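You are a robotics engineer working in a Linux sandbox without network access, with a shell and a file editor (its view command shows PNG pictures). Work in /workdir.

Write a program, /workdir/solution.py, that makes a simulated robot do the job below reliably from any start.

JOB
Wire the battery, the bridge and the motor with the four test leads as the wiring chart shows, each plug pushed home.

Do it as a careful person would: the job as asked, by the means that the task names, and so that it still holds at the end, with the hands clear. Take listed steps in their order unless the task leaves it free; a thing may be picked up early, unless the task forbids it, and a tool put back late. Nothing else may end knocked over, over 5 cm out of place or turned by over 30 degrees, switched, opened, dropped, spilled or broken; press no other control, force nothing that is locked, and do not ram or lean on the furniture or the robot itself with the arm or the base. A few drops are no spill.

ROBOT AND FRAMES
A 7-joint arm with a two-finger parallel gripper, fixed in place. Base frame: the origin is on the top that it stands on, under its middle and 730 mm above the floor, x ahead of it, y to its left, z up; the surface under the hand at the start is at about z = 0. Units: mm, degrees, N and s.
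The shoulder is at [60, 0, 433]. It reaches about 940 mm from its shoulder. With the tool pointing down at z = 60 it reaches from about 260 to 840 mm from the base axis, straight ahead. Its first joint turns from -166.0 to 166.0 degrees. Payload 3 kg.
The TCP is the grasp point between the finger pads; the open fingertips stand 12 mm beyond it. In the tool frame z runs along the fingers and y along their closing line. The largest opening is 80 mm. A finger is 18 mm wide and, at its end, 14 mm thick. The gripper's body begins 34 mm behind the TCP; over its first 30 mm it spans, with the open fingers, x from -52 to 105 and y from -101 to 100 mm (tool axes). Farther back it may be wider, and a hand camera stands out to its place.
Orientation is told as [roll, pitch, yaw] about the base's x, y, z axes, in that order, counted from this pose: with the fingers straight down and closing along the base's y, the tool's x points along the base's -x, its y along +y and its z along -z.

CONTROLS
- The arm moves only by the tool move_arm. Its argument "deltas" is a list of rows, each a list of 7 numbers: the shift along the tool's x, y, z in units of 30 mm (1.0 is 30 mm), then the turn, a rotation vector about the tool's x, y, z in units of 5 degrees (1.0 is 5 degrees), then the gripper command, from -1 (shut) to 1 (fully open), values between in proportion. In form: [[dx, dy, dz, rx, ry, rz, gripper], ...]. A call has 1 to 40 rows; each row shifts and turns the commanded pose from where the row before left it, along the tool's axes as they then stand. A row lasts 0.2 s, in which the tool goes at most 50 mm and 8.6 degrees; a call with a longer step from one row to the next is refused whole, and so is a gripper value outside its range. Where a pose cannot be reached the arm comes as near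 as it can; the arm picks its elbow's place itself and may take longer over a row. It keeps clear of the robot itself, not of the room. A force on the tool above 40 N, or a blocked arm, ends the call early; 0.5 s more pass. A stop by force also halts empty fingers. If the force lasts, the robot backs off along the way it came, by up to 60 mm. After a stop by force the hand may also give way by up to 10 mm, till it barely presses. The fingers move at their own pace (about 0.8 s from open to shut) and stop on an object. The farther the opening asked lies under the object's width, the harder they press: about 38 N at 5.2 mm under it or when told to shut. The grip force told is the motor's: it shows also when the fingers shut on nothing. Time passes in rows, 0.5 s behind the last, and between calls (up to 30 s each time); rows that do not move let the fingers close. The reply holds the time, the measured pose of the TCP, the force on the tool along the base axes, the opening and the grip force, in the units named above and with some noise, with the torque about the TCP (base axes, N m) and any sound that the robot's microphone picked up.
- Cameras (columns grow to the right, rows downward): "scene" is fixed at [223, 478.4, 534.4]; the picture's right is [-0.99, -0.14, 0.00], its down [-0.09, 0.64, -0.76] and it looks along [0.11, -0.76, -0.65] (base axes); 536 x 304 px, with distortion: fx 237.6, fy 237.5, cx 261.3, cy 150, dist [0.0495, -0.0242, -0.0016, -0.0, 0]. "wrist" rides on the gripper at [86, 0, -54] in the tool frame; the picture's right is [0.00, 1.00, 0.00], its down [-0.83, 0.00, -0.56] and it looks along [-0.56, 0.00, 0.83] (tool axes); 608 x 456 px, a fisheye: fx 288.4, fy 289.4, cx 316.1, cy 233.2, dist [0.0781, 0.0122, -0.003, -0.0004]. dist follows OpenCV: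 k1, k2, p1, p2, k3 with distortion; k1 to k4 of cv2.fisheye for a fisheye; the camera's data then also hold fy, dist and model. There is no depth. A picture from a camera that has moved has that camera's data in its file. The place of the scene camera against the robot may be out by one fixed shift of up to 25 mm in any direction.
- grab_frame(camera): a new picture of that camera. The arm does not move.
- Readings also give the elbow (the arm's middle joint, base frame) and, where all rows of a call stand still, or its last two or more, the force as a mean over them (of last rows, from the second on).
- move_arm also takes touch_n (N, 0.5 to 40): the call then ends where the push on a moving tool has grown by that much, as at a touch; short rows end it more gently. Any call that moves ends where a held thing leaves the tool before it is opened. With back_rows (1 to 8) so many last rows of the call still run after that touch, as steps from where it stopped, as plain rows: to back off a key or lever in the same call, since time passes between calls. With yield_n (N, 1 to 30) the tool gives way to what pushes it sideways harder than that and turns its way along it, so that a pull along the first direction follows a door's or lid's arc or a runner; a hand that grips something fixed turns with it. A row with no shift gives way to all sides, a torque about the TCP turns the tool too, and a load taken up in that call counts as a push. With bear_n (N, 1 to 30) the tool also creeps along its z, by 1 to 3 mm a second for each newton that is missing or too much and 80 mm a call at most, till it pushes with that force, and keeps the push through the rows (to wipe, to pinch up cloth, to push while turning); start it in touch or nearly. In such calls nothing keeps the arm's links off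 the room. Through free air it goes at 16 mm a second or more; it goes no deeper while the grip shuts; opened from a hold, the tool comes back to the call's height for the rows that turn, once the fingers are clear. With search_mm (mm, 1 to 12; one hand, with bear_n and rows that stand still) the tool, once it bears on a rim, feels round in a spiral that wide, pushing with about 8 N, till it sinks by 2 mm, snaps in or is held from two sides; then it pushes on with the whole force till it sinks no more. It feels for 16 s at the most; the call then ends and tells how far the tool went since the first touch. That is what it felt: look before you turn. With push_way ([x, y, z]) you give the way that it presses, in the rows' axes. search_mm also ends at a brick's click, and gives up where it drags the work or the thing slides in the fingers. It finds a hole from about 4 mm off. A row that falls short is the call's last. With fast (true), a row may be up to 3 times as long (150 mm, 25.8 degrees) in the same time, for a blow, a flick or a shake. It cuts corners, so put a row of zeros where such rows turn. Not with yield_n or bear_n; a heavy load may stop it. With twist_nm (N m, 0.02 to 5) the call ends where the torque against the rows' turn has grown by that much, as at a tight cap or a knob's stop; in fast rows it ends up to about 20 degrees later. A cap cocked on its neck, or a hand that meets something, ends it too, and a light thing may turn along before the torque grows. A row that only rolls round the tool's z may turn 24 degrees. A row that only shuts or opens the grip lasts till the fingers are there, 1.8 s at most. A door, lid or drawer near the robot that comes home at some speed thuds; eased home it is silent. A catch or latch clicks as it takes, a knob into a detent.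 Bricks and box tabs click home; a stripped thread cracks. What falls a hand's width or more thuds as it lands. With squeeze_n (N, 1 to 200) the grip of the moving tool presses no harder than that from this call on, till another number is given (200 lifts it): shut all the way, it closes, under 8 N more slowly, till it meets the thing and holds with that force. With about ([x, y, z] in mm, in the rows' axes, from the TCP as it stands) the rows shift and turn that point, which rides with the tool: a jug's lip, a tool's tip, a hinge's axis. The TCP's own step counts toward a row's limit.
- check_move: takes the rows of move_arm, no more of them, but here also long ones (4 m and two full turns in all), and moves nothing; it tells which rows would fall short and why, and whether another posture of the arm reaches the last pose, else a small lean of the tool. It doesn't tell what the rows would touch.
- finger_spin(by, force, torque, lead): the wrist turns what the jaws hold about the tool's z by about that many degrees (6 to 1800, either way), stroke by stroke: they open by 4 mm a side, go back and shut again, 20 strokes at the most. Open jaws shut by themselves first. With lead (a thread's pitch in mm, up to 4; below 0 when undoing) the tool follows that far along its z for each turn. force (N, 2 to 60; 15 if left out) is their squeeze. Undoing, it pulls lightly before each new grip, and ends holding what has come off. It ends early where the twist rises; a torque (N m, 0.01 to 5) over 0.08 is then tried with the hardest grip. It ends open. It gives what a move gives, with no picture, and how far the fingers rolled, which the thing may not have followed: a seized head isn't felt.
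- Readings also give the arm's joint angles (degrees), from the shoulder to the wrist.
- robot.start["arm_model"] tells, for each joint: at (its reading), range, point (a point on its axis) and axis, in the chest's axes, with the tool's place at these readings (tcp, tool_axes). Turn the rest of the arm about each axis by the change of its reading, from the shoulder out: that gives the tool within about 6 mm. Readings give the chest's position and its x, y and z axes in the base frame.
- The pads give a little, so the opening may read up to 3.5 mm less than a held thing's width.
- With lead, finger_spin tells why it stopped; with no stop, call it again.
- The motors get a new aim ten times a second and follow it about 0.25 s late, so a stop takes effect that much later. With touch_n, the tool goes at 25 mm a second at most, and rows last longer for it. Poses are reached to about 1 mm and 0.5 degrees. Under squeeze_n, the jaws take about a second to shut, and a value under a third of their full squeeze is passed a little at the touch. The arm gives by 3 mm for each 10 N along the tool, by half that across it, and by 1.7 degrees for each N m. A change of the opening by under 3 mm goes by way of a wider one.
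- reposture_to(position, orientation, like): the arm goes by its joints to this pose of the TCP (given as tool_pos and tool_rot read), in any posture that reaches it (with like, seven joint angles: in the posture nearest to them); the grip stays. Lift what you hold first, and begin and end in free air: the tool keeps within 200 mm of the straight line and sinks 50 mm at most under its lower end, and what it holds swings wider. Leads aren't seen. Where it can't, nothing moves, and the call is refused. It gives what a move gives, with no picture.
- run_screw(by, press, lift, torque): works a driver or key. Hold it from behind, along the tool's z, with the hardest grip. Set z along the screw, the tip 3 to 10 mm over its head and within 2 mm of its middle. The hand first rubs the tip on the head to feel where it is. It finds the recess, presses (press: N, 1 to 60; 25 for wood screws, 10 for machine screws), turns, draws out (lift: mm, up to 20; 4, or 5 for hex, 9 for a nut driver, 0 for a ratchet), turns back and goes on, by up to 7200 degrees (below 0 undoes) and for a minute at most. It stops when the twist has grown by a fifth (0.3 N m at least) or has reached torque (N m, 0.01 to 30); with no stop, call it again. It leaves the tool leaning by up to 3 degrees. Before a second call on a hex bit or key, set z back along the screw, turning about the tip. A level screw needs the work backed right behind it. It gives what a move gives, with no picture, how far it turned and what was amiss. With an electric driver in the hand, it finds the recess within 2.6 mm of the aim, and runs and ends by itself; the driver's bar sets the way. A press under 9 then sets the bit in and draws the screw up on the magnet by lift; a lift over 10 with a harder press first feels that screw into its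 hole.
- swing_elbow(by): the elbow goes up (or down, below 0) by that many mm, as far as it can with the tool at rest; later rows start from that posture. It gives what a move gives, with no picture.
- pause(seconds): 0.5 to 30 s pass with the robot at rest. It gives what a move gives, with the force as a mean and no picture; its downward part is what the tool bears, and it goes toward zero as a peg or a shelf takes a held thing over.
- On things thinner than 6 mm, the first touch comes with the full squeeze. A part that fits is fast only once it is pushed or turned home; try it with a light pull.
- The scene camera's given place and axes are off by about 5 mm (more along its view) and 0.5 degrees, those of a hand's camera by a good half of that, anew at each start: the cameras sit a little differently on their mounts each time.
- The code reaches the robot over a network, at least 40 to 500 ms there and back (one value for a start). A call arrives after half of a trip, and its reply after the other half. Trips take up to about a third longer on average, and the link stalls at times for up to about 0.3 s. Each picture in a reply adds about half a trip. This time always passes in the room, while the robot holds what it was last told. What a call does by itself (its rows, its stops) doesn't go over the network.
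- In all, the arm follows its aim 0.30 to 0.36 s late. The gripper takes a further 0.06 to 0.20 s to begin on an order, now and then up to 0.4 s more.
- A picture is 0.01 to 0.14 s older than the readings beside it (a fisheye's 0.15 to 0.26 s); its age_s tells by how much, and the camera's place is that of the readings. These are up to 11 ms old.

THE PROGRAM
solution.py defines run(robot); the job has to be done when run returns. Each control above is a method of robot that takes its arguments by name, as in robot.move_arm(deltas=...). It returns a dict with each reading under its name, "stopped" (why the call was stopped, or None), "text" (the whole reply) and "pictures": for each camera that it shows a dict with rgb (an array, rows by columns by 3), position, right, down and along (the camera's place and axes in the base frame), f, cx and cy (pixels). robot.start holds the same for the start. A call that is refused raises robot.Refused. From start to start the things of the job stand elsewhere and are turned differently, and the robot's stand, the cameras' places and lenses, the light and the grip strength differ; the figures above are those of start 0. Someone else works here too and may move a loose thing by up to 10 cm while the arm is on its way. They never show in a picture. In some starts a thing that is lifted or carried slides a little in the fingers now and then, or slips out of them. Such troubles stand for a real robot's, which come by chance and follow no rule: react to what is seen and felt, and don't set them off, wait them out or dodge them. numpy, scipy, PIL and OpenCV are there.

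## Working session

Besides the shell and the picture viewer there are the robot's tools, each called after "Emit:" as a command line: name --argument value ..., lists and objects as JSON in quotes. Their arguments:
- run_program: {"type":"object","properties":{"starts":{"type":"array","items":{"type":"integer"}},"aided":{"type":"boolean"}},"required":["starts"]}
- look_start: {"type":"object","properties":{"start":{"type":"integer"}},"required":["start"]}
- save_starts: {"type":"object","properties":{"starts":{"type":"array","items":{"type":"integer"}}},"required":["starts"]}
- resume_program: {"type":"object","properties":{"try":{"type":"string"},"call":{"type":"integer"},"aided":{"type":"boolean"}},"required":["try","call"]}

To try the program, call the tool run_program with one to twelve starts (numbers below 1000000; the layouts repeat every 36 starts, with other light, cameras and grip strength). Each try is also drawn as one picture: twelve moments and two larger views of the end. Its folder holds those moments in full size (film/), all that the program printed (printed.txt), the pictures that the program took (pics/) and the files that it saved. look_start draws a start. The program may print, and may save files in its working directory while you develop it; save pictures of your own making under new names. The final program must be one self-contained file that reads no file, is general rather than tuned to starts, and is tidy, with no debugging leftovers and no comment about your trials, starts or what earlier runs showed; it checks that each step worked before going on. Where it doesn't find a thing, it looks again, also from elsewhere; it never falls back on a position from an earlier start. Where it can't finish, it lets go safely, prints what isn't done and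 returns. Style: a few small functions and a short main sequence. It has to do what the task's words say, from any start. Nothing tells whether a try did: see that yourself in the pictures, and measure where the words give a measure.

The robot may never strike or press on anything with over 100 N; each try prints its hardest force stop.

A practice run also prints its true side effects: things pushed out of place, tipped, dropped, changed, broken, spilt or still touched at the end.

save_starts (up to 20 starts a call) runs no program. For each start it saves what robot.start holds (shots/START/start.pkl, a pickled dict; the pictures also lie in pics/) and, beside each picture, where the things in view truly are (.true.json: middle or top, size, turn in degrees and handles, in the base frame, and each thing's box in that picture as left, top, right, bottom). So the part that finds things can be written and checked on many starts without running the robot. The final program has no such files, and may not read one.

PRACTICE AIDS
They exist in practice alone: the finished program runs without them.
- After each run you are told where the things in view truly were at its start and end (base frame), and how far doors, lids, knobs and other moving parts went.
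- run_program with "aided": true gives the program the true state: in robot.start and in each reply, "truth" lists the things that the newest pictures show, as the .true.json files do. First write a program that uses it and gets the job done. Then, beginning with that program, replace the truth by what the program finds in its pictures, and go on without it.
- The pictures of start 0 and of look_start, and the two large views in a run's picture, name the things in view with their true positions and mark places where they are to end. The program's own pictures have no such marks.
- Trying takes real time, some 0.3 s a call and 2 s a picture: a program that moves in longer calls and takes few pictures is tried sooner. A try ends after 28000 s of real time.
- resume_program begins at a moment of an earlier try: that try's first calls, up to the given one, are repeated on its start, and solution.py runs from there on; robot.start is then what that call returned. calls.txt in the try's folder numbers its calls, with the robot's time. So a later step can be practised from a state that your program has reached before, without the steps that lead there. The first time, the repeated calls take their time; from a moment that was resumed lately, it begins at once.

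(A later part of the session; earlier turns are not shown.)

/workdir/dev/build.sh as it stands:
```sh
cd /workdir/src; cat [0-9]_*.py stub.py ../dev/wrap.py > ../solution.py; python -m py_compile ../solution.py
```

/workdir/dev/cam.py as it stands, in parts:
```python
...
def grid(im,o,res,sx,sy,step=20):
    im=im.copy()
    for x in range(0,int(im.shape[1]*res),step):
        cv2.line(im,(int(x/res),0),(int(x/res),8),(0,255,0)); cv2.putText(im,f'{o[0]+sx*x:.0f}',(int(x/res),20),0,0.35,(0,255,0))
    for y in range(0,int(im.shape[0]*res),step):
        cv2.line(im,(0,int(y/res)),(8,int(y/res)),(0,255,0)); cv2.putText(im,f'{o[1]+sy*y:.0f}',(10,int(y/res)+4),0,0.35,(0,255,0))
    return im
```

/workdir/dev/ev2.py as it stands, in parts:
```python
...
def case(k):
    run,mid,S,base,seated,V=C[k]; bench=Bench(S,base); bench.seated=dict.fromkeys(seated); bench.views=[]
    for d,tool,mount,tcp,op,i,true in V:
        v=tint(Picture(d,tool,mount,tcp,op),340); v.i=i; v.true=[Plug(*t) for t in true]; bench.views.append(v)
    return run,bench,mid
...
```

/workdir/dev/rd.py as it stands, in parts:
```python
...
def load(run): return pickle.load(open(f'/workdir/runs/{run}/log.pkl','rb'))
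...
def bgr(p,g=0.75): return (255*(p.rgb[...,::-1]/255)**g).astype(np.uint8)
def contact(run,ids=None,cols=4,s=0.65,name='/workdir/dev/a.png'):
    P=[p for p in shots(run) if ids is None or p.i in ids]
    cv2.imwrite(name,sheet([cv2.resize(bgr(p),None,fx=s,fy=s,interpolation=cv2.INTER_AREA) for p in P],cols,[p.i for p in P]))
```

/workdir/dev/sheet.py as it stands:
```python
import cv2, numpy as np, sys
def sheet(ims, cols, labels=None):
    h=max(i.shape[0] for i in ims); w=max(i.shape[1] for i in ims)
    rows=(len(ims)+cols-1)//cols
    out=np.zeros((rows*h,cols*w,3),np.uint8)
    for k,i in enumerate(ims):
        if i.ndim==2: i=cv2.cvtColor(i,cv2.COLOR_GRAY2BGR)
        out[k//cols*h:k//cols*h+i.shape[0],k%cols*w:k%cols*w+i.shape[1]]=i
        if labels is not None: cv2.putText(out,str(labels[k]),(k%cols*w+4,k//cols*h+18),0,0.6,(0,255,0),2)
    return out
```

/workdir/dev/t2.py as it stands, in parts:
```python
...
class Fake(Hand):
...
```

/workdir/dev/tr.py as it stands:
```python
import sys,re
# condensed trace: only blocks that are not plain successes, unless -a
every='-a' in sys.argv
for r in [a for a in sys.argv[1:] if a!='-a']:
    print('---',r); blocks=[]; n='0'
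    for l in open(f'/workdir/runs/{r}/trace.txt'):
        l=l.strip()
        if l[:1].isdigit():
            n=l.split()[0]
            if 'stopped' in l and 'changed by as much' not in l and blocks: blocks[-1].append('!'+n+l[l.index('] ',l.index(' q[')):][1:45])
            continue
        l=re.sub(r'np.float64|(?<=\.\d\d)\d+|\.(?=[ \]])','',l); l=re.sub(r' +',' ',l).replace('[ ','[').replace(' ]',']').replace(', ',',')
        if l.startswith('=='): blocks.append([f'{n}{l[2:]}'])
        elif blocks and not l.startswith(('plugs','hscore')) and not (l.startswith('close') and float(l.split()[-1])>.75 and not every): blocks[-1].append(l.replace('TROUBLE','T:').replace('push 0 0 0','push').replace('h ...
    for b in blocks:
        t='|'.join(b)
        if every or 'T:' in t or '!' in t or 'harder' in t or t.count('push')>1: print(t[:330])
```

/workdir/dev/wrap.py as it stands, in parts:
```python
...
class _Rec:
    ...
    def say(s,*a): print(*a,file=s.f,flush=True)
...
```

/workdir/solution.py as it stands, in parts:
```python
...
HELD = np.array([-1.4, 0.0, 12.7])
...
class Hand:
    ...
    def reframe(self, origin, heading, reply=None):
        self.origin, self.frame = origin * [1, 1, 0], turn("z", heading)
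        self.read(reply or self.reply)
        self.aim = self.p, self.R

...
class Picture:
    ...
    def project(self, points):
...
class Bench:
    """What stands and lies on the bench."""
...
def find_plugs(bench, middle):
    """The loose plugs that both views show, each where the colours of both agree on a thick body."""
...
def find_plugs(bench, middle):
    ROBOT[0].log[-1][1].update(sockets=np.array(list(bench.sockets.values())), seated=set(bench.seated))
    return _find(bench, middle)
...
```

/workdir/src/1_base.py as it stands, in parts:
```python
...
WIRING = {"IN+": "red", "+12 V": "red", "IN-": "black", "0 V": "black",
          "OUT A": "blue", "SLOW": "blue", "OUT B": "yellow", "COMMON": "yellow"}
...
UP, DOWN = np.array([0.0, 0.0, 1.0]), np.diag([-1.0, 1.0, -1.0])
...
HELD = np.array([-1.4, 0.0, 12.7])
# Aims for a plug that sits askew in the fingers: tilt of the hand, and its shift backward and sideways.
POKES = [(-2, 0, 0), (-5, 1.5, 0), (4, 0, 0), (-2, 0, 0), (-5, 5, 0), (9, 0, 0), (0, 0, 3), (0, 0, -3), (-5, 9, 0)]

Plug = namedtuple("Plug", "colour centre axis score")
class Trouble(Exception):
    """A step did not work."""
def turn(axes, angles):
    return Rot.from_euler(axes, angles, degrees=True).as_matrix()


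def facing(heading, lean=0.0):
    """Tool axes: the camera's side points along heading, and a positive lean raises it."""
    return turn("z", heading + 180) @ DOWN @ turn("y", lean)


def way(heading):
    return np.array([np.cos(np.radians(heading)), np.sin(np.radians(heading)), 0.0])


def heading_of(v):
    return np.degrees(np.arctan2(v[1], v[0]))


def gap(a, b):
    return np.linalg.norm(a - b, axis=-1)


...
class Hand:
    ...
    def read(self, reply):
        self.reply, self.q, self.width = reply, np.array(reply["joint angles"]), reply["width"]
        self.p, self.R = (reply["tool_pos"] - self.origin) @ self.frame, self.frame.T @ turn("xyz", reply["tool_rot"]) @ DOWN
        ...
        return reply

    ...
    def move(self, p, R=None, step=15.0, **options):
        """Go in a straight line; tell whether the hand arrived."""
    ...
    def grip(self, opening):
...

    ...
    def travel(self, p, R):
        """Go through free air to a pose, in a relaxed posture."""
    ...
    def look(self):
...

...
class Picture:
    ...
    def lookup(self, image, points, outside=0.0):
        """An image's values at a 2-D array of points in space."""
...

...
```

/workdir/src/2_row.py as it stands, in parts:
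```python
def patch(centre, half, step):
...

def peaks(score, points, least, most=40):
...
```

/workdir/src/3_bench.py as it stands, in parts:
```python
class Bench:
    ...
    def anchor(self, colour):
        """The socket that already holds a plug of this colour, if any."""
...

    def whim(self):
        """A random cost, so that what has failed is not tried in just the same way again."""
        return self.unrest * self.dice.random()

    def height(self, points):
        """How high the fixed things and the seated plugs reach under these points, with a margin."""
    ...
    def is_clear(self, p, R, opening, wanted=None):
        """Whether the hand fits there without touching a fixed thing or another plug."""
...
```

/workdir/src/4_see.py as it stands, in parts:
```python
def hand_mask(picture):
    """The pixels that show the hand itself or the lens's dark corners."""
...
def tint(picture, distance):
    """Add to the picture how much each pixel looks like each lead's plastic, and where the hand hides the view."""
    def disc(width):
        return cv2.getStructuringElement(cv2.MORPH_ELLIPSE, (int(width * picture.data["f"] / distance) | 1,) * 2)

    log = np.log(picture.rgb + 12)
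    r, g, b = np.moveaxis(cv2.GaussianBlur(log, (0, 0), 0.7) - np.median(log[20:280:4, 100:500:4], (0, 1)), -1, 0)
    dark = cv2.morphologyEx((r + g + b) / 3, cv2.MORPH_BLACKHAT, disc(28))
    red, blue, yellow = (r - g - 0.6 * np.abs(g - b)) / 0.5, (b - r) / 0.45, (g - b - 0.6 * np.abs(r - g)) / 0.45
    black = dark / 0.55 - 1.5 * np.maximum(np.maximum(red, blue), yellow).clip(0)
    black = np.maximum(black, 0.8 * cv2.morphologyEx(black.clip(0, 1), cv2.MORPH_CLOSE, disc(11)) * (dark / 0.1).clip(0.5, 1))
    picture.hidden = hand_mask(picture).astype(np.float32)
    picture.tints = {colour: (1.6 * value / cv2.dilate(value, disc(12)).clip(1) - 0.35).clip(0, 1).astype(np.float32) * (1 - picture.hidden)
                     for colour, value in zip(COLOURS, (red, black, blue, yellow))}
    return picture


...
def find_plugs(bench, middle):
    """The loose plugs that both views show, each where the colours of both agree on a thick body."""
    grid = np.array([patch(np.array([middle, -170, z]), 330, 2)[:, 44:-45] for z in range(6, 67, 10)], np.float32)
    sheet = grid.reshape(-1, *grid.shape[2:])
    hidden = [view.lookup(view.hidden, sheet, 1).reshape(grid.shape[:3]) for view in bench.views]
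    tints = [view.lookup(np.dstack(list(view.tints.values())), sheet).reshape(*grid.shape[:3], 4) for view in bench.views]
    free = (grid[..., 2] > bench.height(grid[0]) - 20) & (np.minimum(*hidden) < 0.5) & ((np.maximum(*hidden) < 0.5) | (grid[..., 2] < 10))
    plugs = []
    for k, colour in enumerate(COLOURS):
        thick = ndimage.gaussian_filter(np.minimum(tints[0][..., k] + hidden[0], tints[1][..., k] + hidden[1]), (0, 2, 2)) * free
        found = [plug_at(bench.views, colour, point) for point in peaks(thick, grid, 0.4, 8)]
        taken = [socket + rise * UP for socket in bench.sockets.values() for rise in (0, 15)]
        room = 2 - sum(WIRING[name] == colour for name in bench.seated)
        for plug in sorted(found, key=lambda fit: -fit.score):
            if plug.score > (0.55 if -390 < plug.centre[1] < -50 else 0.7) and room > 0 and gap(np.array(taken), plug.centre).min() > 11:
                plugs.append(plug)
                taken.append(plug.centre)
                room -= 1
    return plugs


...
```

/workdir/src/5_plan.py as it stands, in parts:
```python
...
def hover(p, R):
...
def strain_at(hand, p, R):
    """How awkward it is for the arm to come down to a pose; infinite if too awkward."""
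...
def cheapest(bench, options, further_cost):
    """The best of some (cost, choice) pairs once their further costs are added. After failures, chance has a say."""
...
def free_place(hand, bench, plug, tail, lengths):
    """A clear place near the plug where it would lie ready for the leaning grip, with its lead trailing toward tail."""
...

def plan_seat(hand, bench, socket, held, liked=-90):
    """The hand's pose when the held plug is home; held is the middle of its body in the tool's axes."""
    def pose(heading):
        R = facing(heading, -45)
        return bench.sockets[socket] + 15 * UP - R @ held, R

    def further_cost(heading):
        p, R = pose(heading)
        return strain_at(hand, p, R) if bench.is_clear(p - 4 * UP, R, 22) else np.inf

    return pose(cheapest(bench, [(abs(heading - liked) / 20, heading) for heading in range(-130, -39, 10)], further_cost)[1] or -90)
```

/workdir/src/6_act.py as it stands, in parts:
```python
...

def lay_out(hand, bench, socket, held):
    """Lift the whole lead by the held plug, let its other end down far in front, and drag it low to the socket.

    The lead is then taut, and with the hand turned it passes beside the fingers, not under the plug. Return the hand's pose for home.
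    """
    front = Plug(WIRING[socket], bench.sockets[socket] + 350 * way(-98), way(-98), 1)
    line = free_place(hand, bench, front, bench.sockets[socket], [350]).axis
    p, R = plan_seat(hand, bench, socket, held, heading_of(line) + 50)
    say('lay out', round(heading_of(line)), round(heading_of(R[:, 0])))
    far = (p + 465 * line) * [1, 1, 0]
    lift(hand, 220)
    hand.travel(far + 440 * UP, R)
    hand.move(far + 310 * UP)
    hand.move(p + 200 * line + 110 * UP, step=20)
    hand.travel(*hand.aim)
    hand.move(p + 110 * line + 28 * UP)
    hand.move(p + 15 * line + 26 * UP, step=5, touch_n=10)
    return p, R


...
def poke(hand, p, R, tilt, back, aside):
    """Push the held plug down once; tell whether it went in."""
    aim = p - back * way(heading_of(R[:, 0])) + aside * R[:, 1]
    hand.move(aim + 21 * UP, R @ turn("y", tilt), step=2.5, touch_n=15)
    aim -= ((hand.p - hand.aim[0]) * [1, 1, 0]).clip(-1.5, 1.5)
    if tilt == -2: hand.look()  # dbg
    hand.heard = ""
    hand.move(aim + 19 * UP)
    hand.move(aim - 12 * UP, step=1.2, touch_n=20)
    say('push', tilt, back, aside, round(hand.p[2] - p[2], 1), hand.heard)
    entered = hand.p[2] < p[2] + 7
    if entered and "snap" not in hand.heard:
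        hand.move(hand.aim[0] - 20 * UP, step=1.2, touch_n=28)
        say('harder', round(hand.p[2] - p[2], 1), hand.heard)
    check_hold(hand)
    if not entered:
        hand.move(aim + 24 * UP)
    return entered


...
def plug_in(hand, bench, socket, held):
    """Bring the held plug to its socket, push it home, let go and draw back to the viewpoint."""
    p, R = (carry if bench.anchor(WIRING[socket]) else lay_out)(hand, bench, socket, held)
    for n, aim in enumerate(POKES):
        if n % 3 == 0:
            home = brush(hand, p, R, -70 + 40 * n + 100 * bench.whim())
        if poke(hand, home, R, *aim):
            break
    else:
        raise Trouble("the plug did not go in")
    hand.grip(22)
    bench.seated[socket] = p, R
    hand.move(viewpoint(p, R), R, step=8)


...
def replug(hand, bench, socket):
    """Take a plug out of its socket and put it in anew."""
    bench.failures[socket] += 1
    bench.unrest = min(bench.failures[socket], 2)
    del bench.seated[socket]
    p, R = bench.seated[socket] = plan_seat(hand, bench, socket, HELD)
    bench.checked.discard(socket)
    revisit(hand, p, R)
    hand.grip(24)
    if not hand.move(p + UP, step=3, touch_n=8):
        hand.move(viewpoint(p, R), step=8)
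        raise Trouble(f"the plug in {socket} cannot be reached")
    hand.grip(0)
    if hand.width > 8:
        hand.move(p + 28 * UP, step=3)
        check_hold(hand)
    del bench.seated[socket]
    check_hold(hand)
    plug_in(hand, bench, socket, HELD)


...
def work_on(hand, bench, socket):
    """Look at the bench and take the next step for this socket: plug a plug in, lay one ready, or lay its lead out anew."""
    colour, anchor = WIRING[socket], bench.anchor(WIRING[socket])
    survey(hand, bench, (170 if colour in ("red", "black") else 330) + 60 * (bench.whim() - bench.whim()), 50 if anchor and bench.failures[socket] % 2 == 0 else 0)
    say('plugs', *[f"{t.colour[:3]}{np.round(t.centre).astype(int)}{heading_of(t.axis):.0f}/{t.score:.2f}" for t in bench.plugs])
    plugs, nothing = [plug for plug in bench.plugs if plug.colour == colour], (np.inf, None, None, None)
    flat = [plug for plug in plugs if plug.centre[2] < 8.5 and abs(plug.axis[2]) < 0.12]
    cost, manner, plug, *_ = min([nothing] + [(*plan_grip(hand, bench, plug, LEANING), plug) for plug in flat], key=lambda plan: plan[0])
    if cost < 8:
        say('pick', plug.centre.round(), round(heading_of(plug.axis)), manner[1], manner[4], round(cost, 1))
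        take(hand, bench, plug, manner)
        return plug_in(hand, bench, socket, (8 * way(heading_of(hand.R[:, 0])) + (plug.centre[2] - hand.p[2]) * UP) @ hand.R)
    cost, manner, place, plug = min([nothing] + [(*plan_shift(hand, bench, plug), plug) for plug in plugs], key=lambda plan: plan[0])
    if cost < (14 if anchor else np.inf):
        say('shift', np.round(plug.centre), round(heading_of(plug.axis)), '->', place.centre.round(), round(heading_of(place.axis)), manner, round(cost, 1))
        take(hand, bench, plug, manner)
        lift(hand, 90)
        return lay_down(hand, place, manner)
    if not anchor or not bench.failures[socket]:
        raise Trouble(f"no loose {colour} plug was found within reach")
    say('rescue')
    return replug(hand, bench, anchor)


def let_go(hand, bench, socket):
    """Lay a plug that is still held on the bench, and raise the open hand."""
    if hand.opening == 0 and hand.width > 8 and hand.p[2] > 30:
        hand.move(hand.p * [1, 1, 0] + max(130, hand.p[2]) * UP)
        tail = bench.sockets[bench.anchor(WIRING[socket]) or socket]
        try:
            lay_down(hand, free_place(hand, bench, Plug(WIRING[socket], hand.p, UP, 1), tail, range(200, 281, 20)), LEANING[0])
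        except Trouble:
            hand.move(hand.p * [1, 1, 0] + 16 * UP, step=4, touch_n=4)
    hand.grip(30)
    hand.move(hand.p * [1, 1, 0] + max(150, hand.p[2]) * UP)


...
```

```bash
cd /workdir/src; export OMP_NUM_THREADS=1 OPENBLAS_NUM_THREADS=1; python - <<'E'
s=open('4_see.py').read()
s=s.replace("""    picture.hidden = hand_mask(picture).astype(np.float32)
    picture.tints = {colour: (1.6 * value / cv2.dilate(value, disc(12)).clip(1) - 0.35).clip(0, 1).astype(np.float32) * (1 - picture.hidden)
""","""    red, blue, yellow = (1.5 * value / cv2.dilate(value, disc(12)).clip(1) - 0.1 for value in (red, blue, yellow))
    picture.hidden = hand_mask(picture).astype(np.float32)
    picture.tints = {colour: (1.25 * value - 0.25).clip(0, 1).astype(np.float32) * (1 - picture.hidden)
""")
s=s.replace("""    free = (grid[..., 2] > bench.height(grid[0]) - 20) & (np.minimum(*hidden) < 0.5) & ((np.maximum(*hidden) < 0.5) | (grid[..., 2] < 10))
""","""    free = (grid[..., 2] > bench.height(grid[0]) - 20) & (gap(grid[0], bench.base) > 190)
    free &= (np.minimum(*hidden) < 0.5) & ((np.maximum(*hidden) < 0.5) | (grid[..., 2] < 10))
""")
open('4_see.py','w').write(s)
E
cd ../dev; python ev2.py; sed -i 's/1.5 \* value \/ cv2.dilate(value, disc(12)).clip(1) - 0.1/1.4 * value \/ cv2.dilate(value, disc(12)).clip(1.3) - 0.05/' ../src/4_see.py; python ev2.py
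```

```text
red 21 score [0.74 0.84 0.9 ] err [1.13 2.21 3.55] ang [ 0.63  1.54 68.37]
black 30 score [0.68 0.78 0.88] err [1.15 3.92 5.17] ang [0.49 1.39 7.24]
blue 42 score [0.85 0.87 0.89] err [0.87 1.96 2.18] ang [ 0.49  1.5  73.63]
yellow 57 score [0.59 0.65 0.89] err [1.26 2.11 3.73] ang [ 0.42 34.95 36.57]
miss 12 0/16bla[241,-170,6] 0/162bla[185,-213,9] 19/164yel[268,-122,6] 19/414red[24,14,58] 21/83bla[155,-93,6] 21/83blu[221,-215,6] 5/96bla[217,-208,6] 9/161bla[107,-255,6] 28/341yel[266,-121,6] 34/81bla[244,-82,12] 34/111bla[134,-103,10] 26/349yel[324,-196,6]
false 12 0/16bla[543,2,33]0.76 0/162bla[185,-203,6]0.64 19/164yel[279,-127,6]0.63 19/291red[12,-5,64]0.7 19/414red[13,9,65]0.71 21/83bla[158,-95,15]0.83 21/83blu[230,-215,10]0.7 9/161bla[543,3,33]0.75 28/341yel[278,-121,6]0.72 34/81bla[543,3,34]0.74 34/111bla[133,-62,15]0.66 26/349yel[333,-372,58]0.63
red 21 score [0.74 0.84 0.89] err [1.09 2.25 3.55] ang [ 0.63  1.46 68.37]
black 30 score [0.68 0.78 0.88] err [1.15 3.92 5.17] ang [0.49 1.39 7.24]
blue 42 score [0.83 0.85 0.87] err [0.92 1.92 2.2 ] ang [ 0.49  1.06 73.67]
yellow 57 score [0.59 0.64 0.89] err [1.22 2.26 3.66] ang [ 0.48 35.04 36.37]
miss 12 0/16bla[241,-170,6] 0/162bla[185,-213,9] 19/164yel[268,-122,6] 19/414red[24,14,58] 21/83bla[155,-93,6] 21/83blu[221,-215,6] 5/96bla[217,-208,6] 9/161bla[107,-255,6] 28/341yel[266,-121,6] 34/81bla[244,-82,12] 34/111bla[134,-103,10] 26/349yel[324,-196,6]
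false 11 0/16bla[543,2,33]0.76 0/162bla[185,-203,6]0.64 19/164yel[279,-127,6]0.62 19/414red[13,9,65]0.7 21/83bla[158,-95,15]0.83 21/83blu[231,-215,6]0.68 9/161bla[543,3,33]0.75 28/341yel[278,-121,6]0.71 34/81bla[543,3,34]0.74 34/111bla[133,-62,15]0.66 26/349yel[334,-373,61]0.61
```

```bash
cd /workdir/src; python - <<'E'
s=open('4_see.py').read()
s=s.replace("1.4 * value / cv2.dilate(value, disc(12)).clip(1.3) - 0.05","1.5 * value / cv2.dilate(value, disc(12)).clip(1) - 0.1")
open('4_see.py','w').write(s)

s=open('1_base.py').read()
s=s.replace('''# Aims for a plug that sits askew in the fingers: tilt of the hand, and its shift backward and sideways.
POKES = [(-2, 0, 0), (-5, 1.5, 0), (4, 0, 0), (-2, 0, 0), (-5, 5, 0), (9, 0, 0), (0, 0, 3), (0, 0, -3), (-5, 9, 0)]
''','''# Aims for a plug that may sit askew in the fingers: tilt of the hand, and its shift backward and sideways.
# A lead's first plug has borne the lead's whole weight, which tilts it more.
FIRST_POKES = [(-5, 1.5, 0), (-5, 5, 0), (-2, 0, 0), (-5, 1.5, 0), (-5, 9, 0), (4, 0, 0), (-5, 3, 3), (-5, 3, -3), (9, 0, 0)]
SECOND_POKES = [(-2, 0, 0), (-5, 1.5, 0), (4, 0, 0), (-2, 0, 0), (-5, 5, 0), (9, 0, 0), (0, 0, 3), (0, 0, -3), (-5, 9, 0)]
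''')
open('1_base.py','w').write(s)

s=open('5_plan.py').read()
s=s.replace('''def plan_seat(''','''def plan_pinch(hand, bench, colour):
    """The pose for pinching a lead's cable where it lies by itself, as near to a plug as may be."""
    def further_cost(pose):
        return strain_at(hand, *pose) if bench.is_clear(*pose, 14) else np.inf

    grid = patch(np.array([260, -250, 2]), 320, 1)[:, 80:-120]
    own = np.min([view.lookup(view.tints[colour], grid) for view in bench.views], 0)
    anything = np.max([view.lookup(image, grid) for view in bench.views for image in view.tints.values()], 0)
    thickest = peaks(cv2.GaussianBlur(own, (0, 0), 6) * (gap(grid, bench.base) > 190), grid, -1, 1)
    options = []
    for heading in range(0, 180, 15):
        s, t, _ = np.abs(np.moveaxis(patch(np.zeros(3), 26, 1) @ turn("z", heading), -1, 0))
        strand, flanks = (((s < 12) & part) / ((s < 12) & part).sum() for part in (t < 1.5, (t > 5) & (t < 22)))
        along, beside = cv2.filter2D(own, -1, strand), cv2.filter2D(anything, -1, flanks)
        for point in peaks((along - 5 * beside) * (along > 0.4), grid, 0.01):
            at = tuple((point - grid[0, 0])[:2].astype(int))
            cost = 10 * (1 - along[at]) + 50 * beside[at] + gap(point, thickest[0]) / 25
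            options += [(cost, (point + 11 * UP, facing(heading + flip))) for flip in (0, 180)]
    return cheapest(bench, options, further_cost)[1]


def plan_seat(''')
open('5_plan.py','w').write(s)

s=open('6_act.py').read()
s=s.replace('''def lay_out(hand, bench, socket, held):''','''def front_line(hand, bench, socket):
    """The direction from a socket to a clear place in front of it, nearly a lead's length away."""
    front = Plug(WIRING[socket], bench.sockets[socket] + 350 * way(-98), way(-98), 1)
    return free_place(hand, bench, front, bench.sockets[socket], [350]).axis


def spread(hand, bench, socket):
    """Lift a lead by its cable and let it down along a bent line, so that its ends come to lie apart."""
    pose = plan_pinch(hand, bench, WIRING[socket])
    if pose is None:
        raise Trouble(f"the {WIRING[socket]} lead was not found")
    p, R = pose
    say('spread', p.round(), round(heading_of(R[:, 0])))
    hand.travel(hover(p, R), R)
    hand.grip(14)
    hand.look()  # dbg
    hand.move(p + 15 * UP)
    hand.move(p - 5 * UP, step=2.5, touch_n=4)
    hand.move(hand.p + 1.5 * UP)
    hand.grip(0)
    say('pinch', hand.width)
    if hand.width < 1:
        raise Trouble("the cable is not in the fingers")
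    line, foot = front_line(hand, bench, socket), bench.sockets[socket] * [1, 1, 0]
    hand.move(p + 220 * UP, step=20)
    hand.travel(foot + 330 * line + 440 * UP, facing(-90))
    hand.move(foot + 330 * line + 320 * UP)
    hand.move(foot + 150 * line + 110 * UP)
    hand.move(foot + 150 * line + [110, 0, 16], step=10, touch_n=8)
    let_go(hand, bench, socket)


def lay_out(hand, bench, socket, held):''')
s=s.replace('''    front = Plug(WIRING[socket], bench.sockets[socket] + 350 * way(-98), way(-98), 1)
    line = free_place(hand, bench, front, bench.sockets[socket], [350]).axis
    p, R = plan_seat(''','''    line = front_line(hand, bench, socket)
    p, R = plan_seat(''')
s=s.replace('''    p, R = (carry if bench.anchor(WIRING[socket]) else lay_out)(hand, bench, socket, held)
    for n, aim in enumerate(POKES):''','''    bring, aims = (carry, SECOND_POKES) if bench.anchor(WIRING[socket]) else (lay_out, FIRST_POKES)
    p, R = bring(hand, bench, socket, held)
    for n, aim in enumerate(aims):''')
s=s.replace("    if tilt == -2: hand.look()  # dbg\n","    if back < 2 and aside == 0 and tilt < 0: hand.look()  # dbg\n")
s=s.replace('''    bench.failures[socket] += 1
    bench.unrest = min(bench.failures[socket], 2)
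    del bench.seated[socket]
''','''    bench.note_failure(socket)
    del bench.seated[socket]
''')
s=s.replace('''    plugs, nothing = [plug for plug in bench.plugs if plug.colour == colour], (np.inf, None, None, None)
''','''    plugs = [plug for plug in bench.plugs if plug.colour == colour and plug.score > (0.55, 0.65, 0.8)[bench.failures[socket] % 3]]
    nothing = (np.inf, None, None, None)
''')
s=s.replace("    if cost < (14 if anchor else np.inf):","    if cost < 14:")
s=s.replace('''    if not anchor or not bench.failures[socket]:
        raise Trouble(f"no loose {colour} plug was found within reach")
    say('rescue')
    return replug(hand, bench, anchor)
''','''    if not bench.failures[socket]:
        raise Trouble(f"no loose {colour} plug was found within reach")
    say('rescue')
    if anchor:
        return replug(hand, bench, anchor)
    spread(hand, bench, socket)
    return bench.note_failure(socket)
''')
s=s.replace("    if hand.opening == 0 and hand.width > 8 and hand.p[2] > 30:","    if hand.opening == 0 and hand.width > 1 and hand.p[2] > 30:")
s=s.replace('''            bench.failures[socket] += 1
            let_go''','''            bench.note_failure(socket)
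            let_go''')
open('6_act.py','w').write(s)

s=open('3_bench.py').read()
s=s.replace('''    def whim(self):''','''    def note_failure(self, socket):
        self.failures[socket] += 1
        self.unrest = min(self.failures[socket], 2)

    def whim(self):''')
open('3_bench.py','w').write(s)
E
cd ../dev; cat t2.py | head -30; grep -h ' w0\.\| w1\.\| w2\.\| w3\.' ../runs/01[3-7]*/trace.txt | grep -o ' w[0-9.]*/[0-9]*' | sort | uniq -c | sort -rn | head -20
```

```text
from tp import *
class Fake(Hand):
    def __init__(s,run):
        log=load(run); s.arm=Arm(log[0][2]); k=[k for n,k,r in log if 'sockets' in k][0]; s.origin,s.frame=k['origin'],k['frame']
if __name__=='__main__':
  for run in sys.argv[1:]:
    hand=Fake(run); bench,mid=next(surveys(run)); bench.plugs=find_plugs(bench,mid)
    for p in bench.plugs:
        t=time.time(); a=plan_pick(hand,bench,p,p); t1=time.time()
        try: pl=free_place(hand,bench,p,p.centre-130*p.axis,range(130,271,20))
        except Trouble: print(p.colour,p.centre.round(),round(heading_of(p.axis)),a,'no place',[(round(hand.posture(*leaning_grip(p,s)[:2])[1],1),bench.is_clear(*leaning_grip(p,s),p)) for s in (-24,-12,0,12,24)]); continue
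        t2=time.time(); b=plan_shift(hand,bench,p,pl); t3=time.time()
        print(p.colour,p.centre.round(),round(heading_of(p.axis)),a,pl.centre.round(),round(heading_of(pl.axis)),b,np.round([t1-t,t2-t1,t3-t2],1))
      2  w0.1/21
      1  w0.1/22
```

```bash
cd /workdir/dev; cat > pin.py <<'E'
from ev2 import *
from t2 import Fake
T=[];lab=[]
for k,col in ((23,'yellow'),(25,'yellow'),(29,'yellow'),(0,'black'),(4,'yellow'),(8,'blue'),(12,'black'),(19,'black'),(2,'red')):
    run,bench,mid=case(k); hand=Fake(run); bench.plugs=find_plugs(bench,mid); t=time.time(); pose=plan_pinch(hand,bench,col); print(k,run,bench.views[1].i,round(time.time()-t,1),pose and (pose[0],heading_of(pose[1][:,0])))
    v=bench.views[1]; im=bgr(v).copy()
    if pose:
        p,R=pose
        for s in(-1,1):
            c=np.array([p+x*R[:,0]+s*y*R[:,1]+11*R[:,2] for x,y in((-9,7),(9,7),(9,21),(-9,21))]); cv2.polylines(im,[v.project(c).round().astype(np.int32)],True,(0,255,0),1)
    T.append(im[:300,60:560]); lab.append(f'{k}{col}')
cv2.imwrite('a.png',sheet(T,3,lab))
E
python pin.py
cat > res.py <<'E'
# append a hook to solution.py that restores the bench of an earlier try: res.py RUN CALL
from rd import *
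log=load(sys.argv[1]); k=[k for n,k,r in log[:int(sys.argv[2])+8] if 'sockets' in k][-1]
open('/workdir/solution.py','a').write(f'''
def find_bench(hand):
    hand.mount=np.array({k['mount'].tolist()}); hand.reframe(np.array({k['origin'].tolist()}),{heading_of(k['frame'][:,0])})
    bench=Bench(np.array({k['sockets'].tolist()}),-hand.origin@hand.frame)
    for n in {[n for n in WIRING if n in k['seated']]}: bench.seated[n]=plan_seat(hand,bench,n,HELD); bench.heights[n]=0
    return bench
_wu=wire_up
def wire_up(hand,bench):
    class S(set):
        def clear(s): pass
    bench.checked=S(bench.seated); hand.grip(30); _wu(hand,bench)
''')
E
sed -n 280,292p ../runs/017_start26/calls.txt
```

```text
23 017_start26 262 1.2 (array([ 322., -244.,   13.]), np.float64(-75.00000000000004))
25 017_start26 298 1.1 (array([ 323., -246.,   13.]), np.float64(-75.00000000000004))
29 017_start26 396 1.1 (array([ 323., -251.,   13.]), np.float64(-75.00000000000004))
0 015_start0 16 1.1 (array([ 218., -122.,   13.]), np.float64(165.00000000000003))
4 015_start19 164 1.4 (array([ 354., -121.,   13.]), np.float64(149.99999999999997))
8 015_start21 83 1.0 (array([ 251., -173.,   13.]), np.float64(180.0))
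12 015_start9 161 1.5 (array([102., -97.,  13.]), np.float64(180.0))
19 016_start34 111 1.2 (array([ 119., -137.,   13.]), np.float64(-60.00000000000006))
2 015_start13 16 1.3 (array([ 161., -276.,   13.]), np.float64(-165.00000000000003))
280 545.2 s grab_frame
281 546.2 s move_arm
282 551.7 s move_arm
283 553.1 s move_arm
284 555.9 s move_arm
285 556.9 s move_arm
286 557.0 s grab_frame
287 559.2 s move_arm
288 561.3 s reposture_to
289 563.2 s reposture_to
290 563.3 s grab_frame
291 566.0 s reposture_to
292 566.1 s grab_frame
```

View /workdir/dev/a.png

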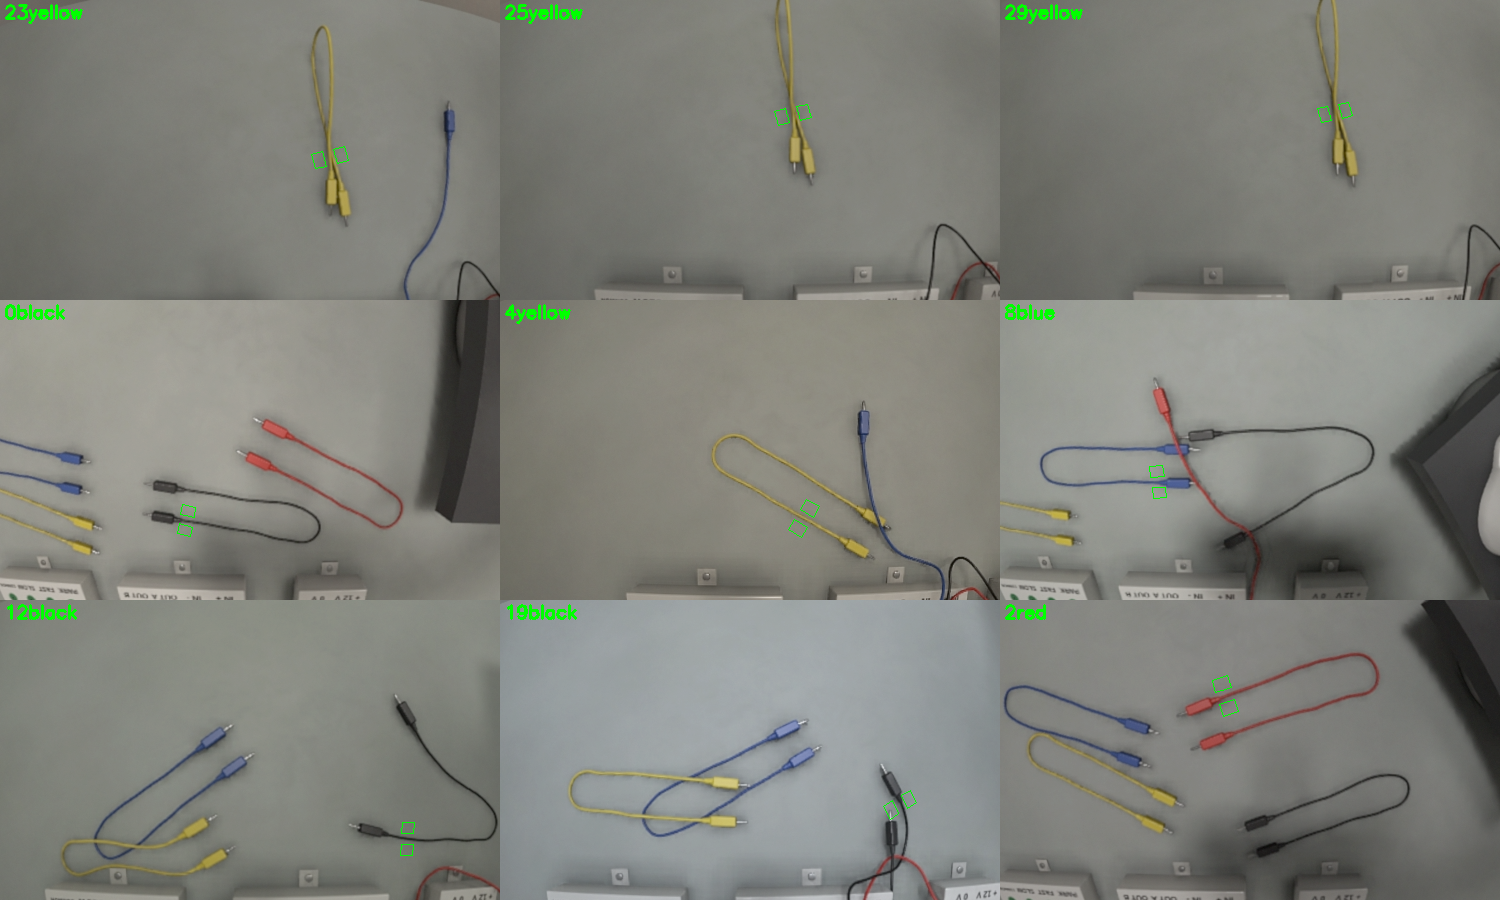

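```bash
cd /workdir/dev; cat mv.py; cat > trk.py <<'E'
from rd import *
np.set_printoptions(suppress=True,linewidth=200,precision=0)
run=sys.argv[1]; a,b=map(int,sys.argv[2:4]); cols=sys.argv[4:]
log=load(run); k=[k for n,k,r in log if 'sockets' in k][0]; o,F=k['origin'],k['frame']
for i in range(a,b):
    n,kk,r=log[i]
    if 'tool_pos' not in r: continue
    print(i,n[:4],((np.array(r['tool_pos'])-o)@F).round(),*[f"{t['name'][:3]}{((np.array(t['centre'])-o)@F).round()}" for t in r.get('truth') or [] if 'plug' in t['name'] and t['name'].split()[0] in cols])
E
python trk.py 017_start26 200 246 blue yellow; python -c "
from rd import *
contact('017_start26',[205,207,210,224,226,229],3,0.8)"
```

```text
from rd import *
# calls at which a lead other than the held one moved by >25 mm
np.set_printoptions(suppress=True,linewidth=200)
for run in sys.argv[1:]:
    log=load(run); k0=[k for n,k,r in log if 'sockets' in k][0]; o,F=k0['origin'],k0['frame']; last={}; out=[]
    for i,(n,k,r) in enumerate(log[:520]):
        if 'tool_pos' not in r: continue
        tcp=(r['tool_pos']-o)@F; T=r.get('truth') or []
        pl=[t for t in T if 'plug' in t['name']]
        held=min(pl,key=lambda t:gap(np.array(t['centre']),r['tool_pos'])) if pl else None
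        held=held['name'].split()[0] if held and gap(np.array(held['centre']),r['tool_pos'])<30 else None
        for t in T:
            if 'lead' in t['name']:
                c=t['name'].split()[0]; p=(np.array(t['centre'])-o)@F
                if c==held or c not in last: last[c]=(p,i,c==held)
                elif last[c][2]: last[c]=(p,i,False)
                elif gap(p,last[c][0])>25: out.append(f"{i}{n[:1]}({str(held)[:3]}):{c[:3]}{(p-last[c][0]).round().astype(int).tolist()}".replace(' ','')); last[c]=(p,i,False)
    print(run,*out[:14])
200 move [ 56. -80.  98.] blu[ 434. -156.    6.] blu[ 433. -114.    6.] yel[ 324. -164.    6.] yel[ 321. -122.    6.]
202 move [  62. -110.  183.] blu[ 434. -156.    6.] blu[ 433. -114.    6.] yel[ 324. -164.    6.] yel[ 321. -122.    6.]
203 repo [ 151. -151.  229.] blu[ 434. -156.    6.] blu[ 433. -114.    6.] yel[ 324. -164.    6.] yel[ 321. -122.    6.]
204 repo [ 240. -193.  275.] blu[ 434. -156.    6.] blu[ 433. -114.    6.] yel[ 324. -164.    6.] yel[ 321. -122.    6.]
206 repo [410. -89. 251.] blu[ 434. -156.    6.] blu[ 433. -114.    6.] yel[ 324. -164.    6.] yel[ 321. -122.    6.]
208 repo [ 436. -153.   98.] blu[ 434. -156.    6.] blu[ 433. -114.    6.] yel[ 324. -164.    6.] yel[ 321. -122.    6.]
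209 move [ 436. -153.   99.] blu[ 434. -156.    6.] blu[ 433. -114.    6.] yel[ 324. -164.    6.] yel[ 321. -122.    6.]
211 move [ 437. -153.   38.] blu[ 434. -156.    6.] blu[ 433. -114.    6.] yel[ 324. -164.    6.] yel[ 321. -122.    6.]
212 move [ 438. -153.   16.] blu[ 434. -156.    6.] blu[ 433. -114.    6.] yel[ 324. -164.    6.] yel[ 321. -122.    6.]
213 move [ 438. -153.   16.] blu[ 434. -153.    6.] blu[ 433. -114.    6.] yel[ 324. -164.    6.] yel[ 321. -122.    6.]
215 move [ 437. -152.   90.] blu[ 433. -152.   80.] blu[ 433. -114.    6.] yel[ 325. -165.    6.] yel[ 321. -122.    6.]
216 repo [ 386. -265.   98.] blu[ 383. -267.   89.] blu[ 429. -115.    6.] yel[ 323. -166.    6.] yel[ 322. -125.    6.]
217 move [ 407. -252.   63.] blu[ 404. -254.   53.] blu[ 428. -115.    6.] yel[ 323. -166.    6.] yel[ 322. -125.    6.]
218 move [ 393. -261.   28.] blu[ 390. -263.   18.] blu[ 428. -115.    6.] yel[ 323. -166.    6.] yel[ 322. -125.    6.]
219 move [ 387. -265.   16.] blu[ 384. -267.    6.] blu[ 428. -115.    6.] yel[ 323. -166.    6.] yel[ 322. -125.    6.]
220 move [ 386. -265.   15.] blu[ 384. -267.    6.] blu[ 428. -115.    6.] yel[ 323. -166.    6.] yel[ 322. -125.    6.]
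221 move [ 387. -265.   98.] blu[ 384. -267.    6.] blu[ 428. -115.    6.] yel[ 323. -166.    6.] yel[ 322. -125.    6.]
222 repo [410. -89. 252.] blu[ 384. -267.    6.] blu[ 428. -115.    6.] yel[ 323. -166.    6.] yel[ 322. -125.    6.]
224 repo [ 240. -192.  274.] blu[ 384. -267.    6.] blu[ 428. -115.    6.] yel[ 323. -166.    6.] yel[ 322. -125.    6.]
226 repo [ 331. -220.  188.] blu[ 384. -267.    6.] blu[ 428. -115.    6.] yel[ 323. -166.    6.] yel[ 322. -125.    6.]
227 repo [ 421. -246.  102.] blu[ 384. -267.    6.] blu[ 428. -115.    6.] yel[ 323. -166.    6.] yel[ 322. -125.    6.]
228 move [ 421. -246.  102.] blu[ 384. -267.    6.] blu[ 428. -115.    6.] yel[ 323. -166.    6.] yel[ 322. -125.    6.]
230 move [ 392. -261.   41.] blu[ 384. -267.    6.] blu[ 428. -115.    6.] yel[ 323. -166.    6.] yel[ 322. -125.    6.]
231 move [ 393. -262.   16.] blu[ 384. -267.    6.] blu[ 428. -115.    6.] yel[ 323. -166.    6.] yel[ 322. -125.    6.]
232 move [ 393. -262.   16.] blu[ 384. -267.    6.] blu[ 428. -115.    6.] yel[ 323. -166.    6.] yel[ 322. -125.    6.]
234 move [ 394. -262.  220.] blu[ 385. -267.  211.] blu[419. -84.   6.] yel[ 320. -171.    6.] yel[ 324. -132.    6.]
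235 repo [ 286. -364.  330.] blu[ 277. -364.  320.] blu[ 400. -169.   15.] yel[ 319. -171.    6.] yel[ 324. -137.   10.]
236 repo [ 178. -466.  440.] blu[ 173. -460.  430.] blu[ 185. -423.   95.] yel[ 306. -185.    6.] yel[ 322. -198.    6.]
237 move [ 179. -465.  310.] blu[ 173. -459.  299.] blu[ 140. -435.   16.] yel[ 306. -185.    6.] yel[ 322. -198.    6.]
238 move [ 224. -204.  174.] blu[ 218. -198.  163.] blu[ 146. -411.    6.] yel[ 306. -185.    6.] yel[ 322. -198.    6.]
239 repo [ 225. -204.  173.] blu[ 219. -198.  162.] blu[ 148. -398.    6.] yel[ 306. -185.    6.] yel[ 322. -198.    6.]
240 move [ 241. -116.   91.] blu[ 235. -110.   81.] blu[ 149. -390.    6.] yel[ 306. -185.    6.] yel[ 322. -198.    6.]
241 move [256. -22.  90.] blu[251. -16.  80.] blu[ 154. -313.    6.] yel[ 306. -185.    6.] yel[ 322. -198.    6.]
242 move [263. -18.  88.] blu[257. -12.  77.] blu[ 155. -309.    6.] yel[ 306. -185.    6.] yel[ 322. -198.    6.]
244 move [263. -17.  77.] blu[257. -11.  67.] blu[ 155. -309.    6.] yel[ 306. -185.    6.] yel[ 322. -198.    6.]
245 move [268. -13.  78.] blu[262.  -7.  67.] blu[ 155. -303.    6.] yel[ 306. -185.    6.] yel[ 322. -198.    6.]
```

View /workdir/dev/a.png

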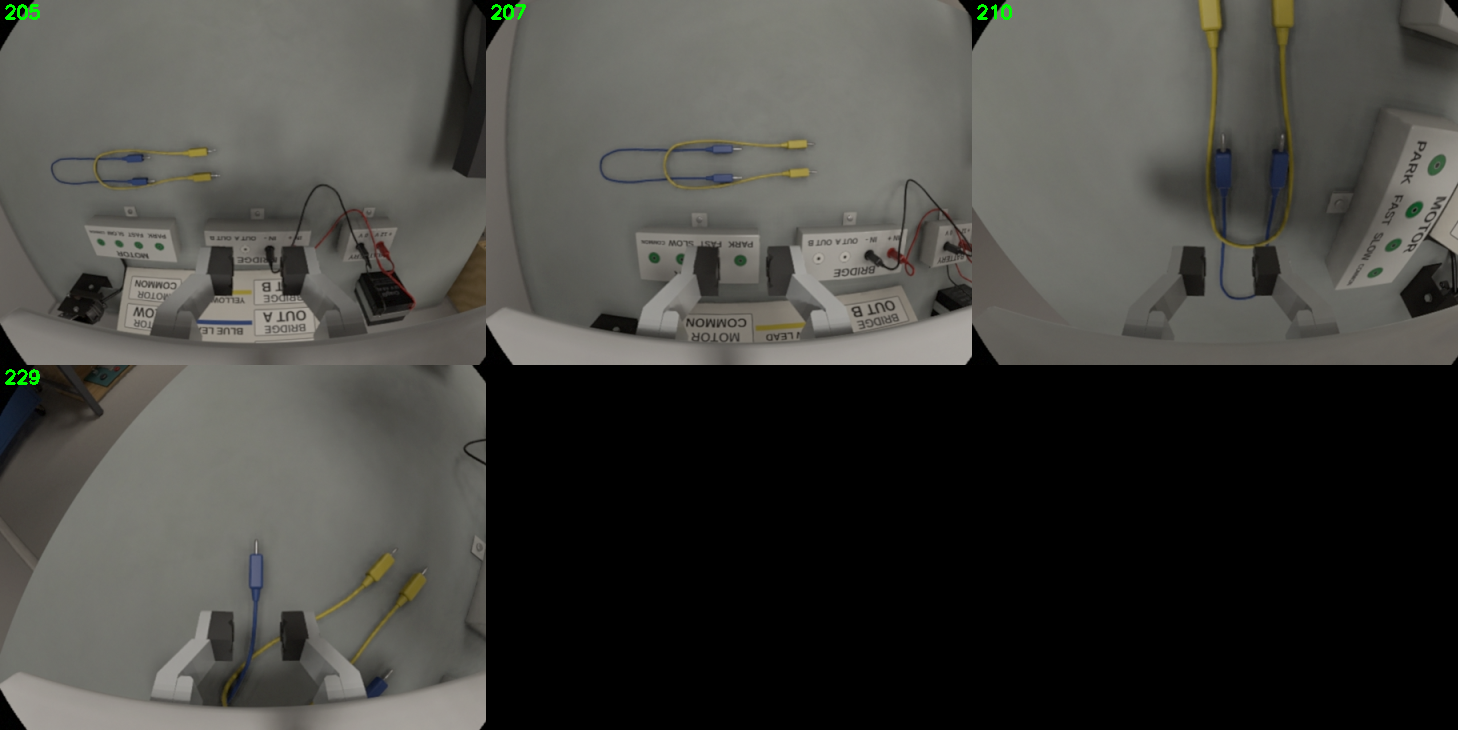

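```bash
cd /workdir/src; python - <<'E'
s=open('6_act.py').read()
a=s.index('def spread('); b=s.index('def lay_out(')
s=s[:a]+'''def pinch(hand, p, R):
    """Feel for the bench beside a cable and pinch it; of two that cross there, the upper one."""
    hand.travel(hover(p, R), R)
    hand.grip(14)
    hand.look()  # dbg
    hand.move(p + 15 * UP)
    hand.move(p - 5 * UP, step=2.5, touch_n=4)
    for level in hand.p + np.outer([4.5, 0.8], UP):
        hand.grip(14)
        hand.move(level)
        hand.grip(0)
        say('pinch', hand.p.round(1), hand.width)
        if hand.width > 1:
            return
    raise Trouble("the cable is not in the fingers")


def spread(hand, bench, socket):
    """Lift a lead by its cable and let it down along a bent line, so that its ends come to lie apart."""
    pinch(hand, *plan_pinch(hand, bench, WIRING[socket]))
    line, foot = front_line(hand, bench, socket), bench.sockets[socket] * [1, 1, 0]
    hand.move(hand.p + 200 * UP, step=20)
    hand.travel(foot + 330 * line + 440 * UP, facing(-90))
    hand.move(foot + 330 * line + 320 * UP)
    hand.move(foot + 150 * line + 110 * UP)
    hand.move(foot + 150 * line + [110, 0, 16], step=10, touch_n=8)
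    let_go(hand, bench, socket)
    bench.note_failure(socket)


'''+s[b:]
s=s.replace('''    if anchor:
        return replug(hand, bench, anchor)
    spread(hand, bench, socket)
    return bench.note_failure(socket)
''','''    return replug(hand, bench, anchor) if anchor else spread(hand, bench, socket)
''')
open('6_act.py','w').write(s)
s=open('5_plan.py').read()
s=s.replace('''    return cheapest(bench, options, further_cost)[1]


def plan_seat''','''    cost, pose = cheapest(bench, options, further_cost)
    if cost == np.inf:
        raise Trouble(f"the {colour} lead was not found")
    return pose


def plan_seat''')
open('5_plan.py','w').write(s)
E
cd ../dev; sh build.sh; python res.py 017_start26 287; tail -12 ../solution.py | cut -c1-200
```

```text
        _pk.dump(r.log,open('log.pkl','wb'))

def find_bench(hand):
    hand.mount=np.array([0.9239353662709334, -1.8752960396574136, -4.938237208197109, 0.04697159233812313, -0.20739053940334096, 0.18938948191740865]); hand.reframe(np.array([220.58618951095048, 382.4
    bench=Bench(np.array([[0.0, 0.0, 39.508855763369695], [42.08983075336633, 0.004110807838935586, 39.508855763369695], [169.01341672260648, -0.1428746527368431, 39.508855763369695], [211.07239218180
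    for n in ['IN+', '+12 V', 'IN-', '0 V', 'OUT A', 'SLOW']: bench.seated[n]=plan_seat(hand,bench,n,HELD); bench.heights[n]=0
    return bench
_wu=wire_up
def wire_up(hand,bench):
    class S(set):
        def clear(s): pass
    bench.checked=S(bench.seated); hand.grip(30); _wu(hand,bench)
```

Emit:
resume_program --try "017_start26" --call 287 --aided true

```text
start 26: the program ran to its end; ended at 1105 s after 279 calls; force stops 0; side effects: none; picture: runs/018_start26/film.png
truly, at the start (base frame, mm): red test lead middle [343.0, 227.0, 2.0]; red test plug middle [461.0, 194.0, 6.0], turned -95.0 degrees; red test plug middle [465.0, 236.0, 6.0], turned -96.0 degrees; black test lead middle [241.0, 278.0, 2.0]; black test plug middle [363.0, 269.0, 6.0], turned -84.0 degrees; black test plug middle [358.0, 311.0, 6.0], turned -84.0 degrees; blue test lead middle [775.0, 249.0, 2.0]; blue test plug middle [655.0, 227.0, 6.0], turned 91.0 degrees; blue test plug middle [654.0, 269.0, 6.0], turned 91.0 degrees; yellow test lead middle [662.0, 248.0, 3.0]; yellow test plug middle [545.0, 219.0, 6.0], turned 94.0 degrees; yellow test plug middle [542.0, 261.0, 6.0], turned 94.0 degrees
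truly, at the end (base frame, mm): red test lead middle [295.0, 369.0, 51.0]; red test plug middle [390.0, 383.0, 53.0], turned -140.0 degrees; red test plug middle [222.0, 383.0, 53.0], turned 10.0 degrees; black test lead middle [356.0, 261.0, 33.0]; black test plug middle [432.0, 383.0, 53.0], turned -49.0 degrees; black test plug middle [319.0, 66.0, 6.0], turned -15.0 degrees; blue test lead middle [466.0, 274.0, 27.0]; blue test plug middle [474.0, 383.0, 53.0], turned -140.0 degrees; blue test plug middle [401.0, 92.0, 6.0], turned -17.0 degrees; yellow test lead middle [655.0, 397.0, 58.0]; yellow test plug middle [598.0, 339.0, 9.0], turned -140.0 degrees; yellow test plug middle [756.0, 382.0, 53.0], turned 9.0 degrees; wiring chart middle [532.0, 571.0, 133.0], turned 2.0 degrees
```

```bash
cd /workdir/dev; python tr.py 018_start26 -a; grep -n 'plugs\|pinch\|spread' ../runs/018_start26/trace.txt | cut -c1-220 | head -30; cat ../runs/018_start26/printed.txt
```

```text
--- 018_start26
1 OUT B|pick [323 -151 6] 125 -24 -3 6.1|close [0.4 0.9 0] 0 0.95|lay out -92 -40|brush -1.7|push -5 1.5 0 11.5|push -5 5 0 0.6|harder -6.3|h OUT B [inf 8.4 inf inf inf] 0.0|T: high|T: the plug is not in the fingers
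55 OUT B|pick [285 -316 6] -100 0 -3 4.4|close [0.8 3.2 0] 1 0.89|lay out -68 -90|brush -1.5|push -5 1.5 0 0.8 snap|h OUT B [-1.1] 0.0
88 COMMON|pick [420 -240 6] 23 12 0 5.0|close [-0.4 0.4 0] 0 0.94|wide 16.2|T: the fingers did not close on the plug
107 COMMON|pick [419 -240 6] 35 0 0 7.3|close [0.1 0.3 0] 0 0.95|wide 16.0|T: the fingers did not close on the plug
128 COMMON|shift [420 -240 6] 35 -> [455 -205 6] -52 (180,0,0,8,0) 6.6|close [1.9 2.4 0] 0 0.94|wide 15.5|T: the fingers did not close on the plug
147 COMMON|shift [420 -239 6] 36 -> [285 -280 6] -92 (180,0,0,8,0) 12.1|close [1.7 1.7 0] -1 0.94|wide 15.5|T: the fingers did not close on the plug
163 COMMON|shift [420 -240 6] 35 -> [393 -241 6] -68 (180,0,0,8,0) 11.2|close [1.9 2.6 0] -1 0.94|wide 15.8|T: the fingers did not close on the plug
178 COMMON|shift [419 -240 6] 35 -> [363 -272 6] -76 (180,0,0,0,0) 13.7|close [2.3 3.2 0] 0 0.94|wide 15.7|T: the fingers did not close on the plug
193 COMMON|rescue|lay out -84 -40|brush 0.7|push -5 1.5 0 13.6|push -5 5 0 12.9|push -2 0 0 11.7|brush -1.9|push -5 1.5 0 6.1|harder -6.2
241 OUT B|h OUT B [-0.3] 0.0
245 COMMON|pick [278 -284 6] -174 0 3 3.8|close [1.4 1.2 0] 0 0.94|brush -1.2|push -2 0 0 0.6 snap|h COMMON [-1] 0.0|real 969.95
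8:plugs yel[ 323 -151    6]125/0.92 yel[ 313 -177    6]143/0.91
79:plugs yel[302  12  46]-97/0.89 yel[ 285 -316    6]-100/0.89
121:plugs yel[ 420 -240    6]23/0.89
148:plugs yel[ 419 -240    6]35/0.90
175:plugs yel[ 420 -240    6]35/0.89
197:plugs yel[ 420 -239    6]36/0.89
219:plugs yel[ 420 -240    6]35/0.89
240:plugs yel[ 419 -240    6]35/0.90
261:plugs yel[ 419 -240    6]36/0.90
327:plugs yel[ 278 -284    6]-174/0.88
```

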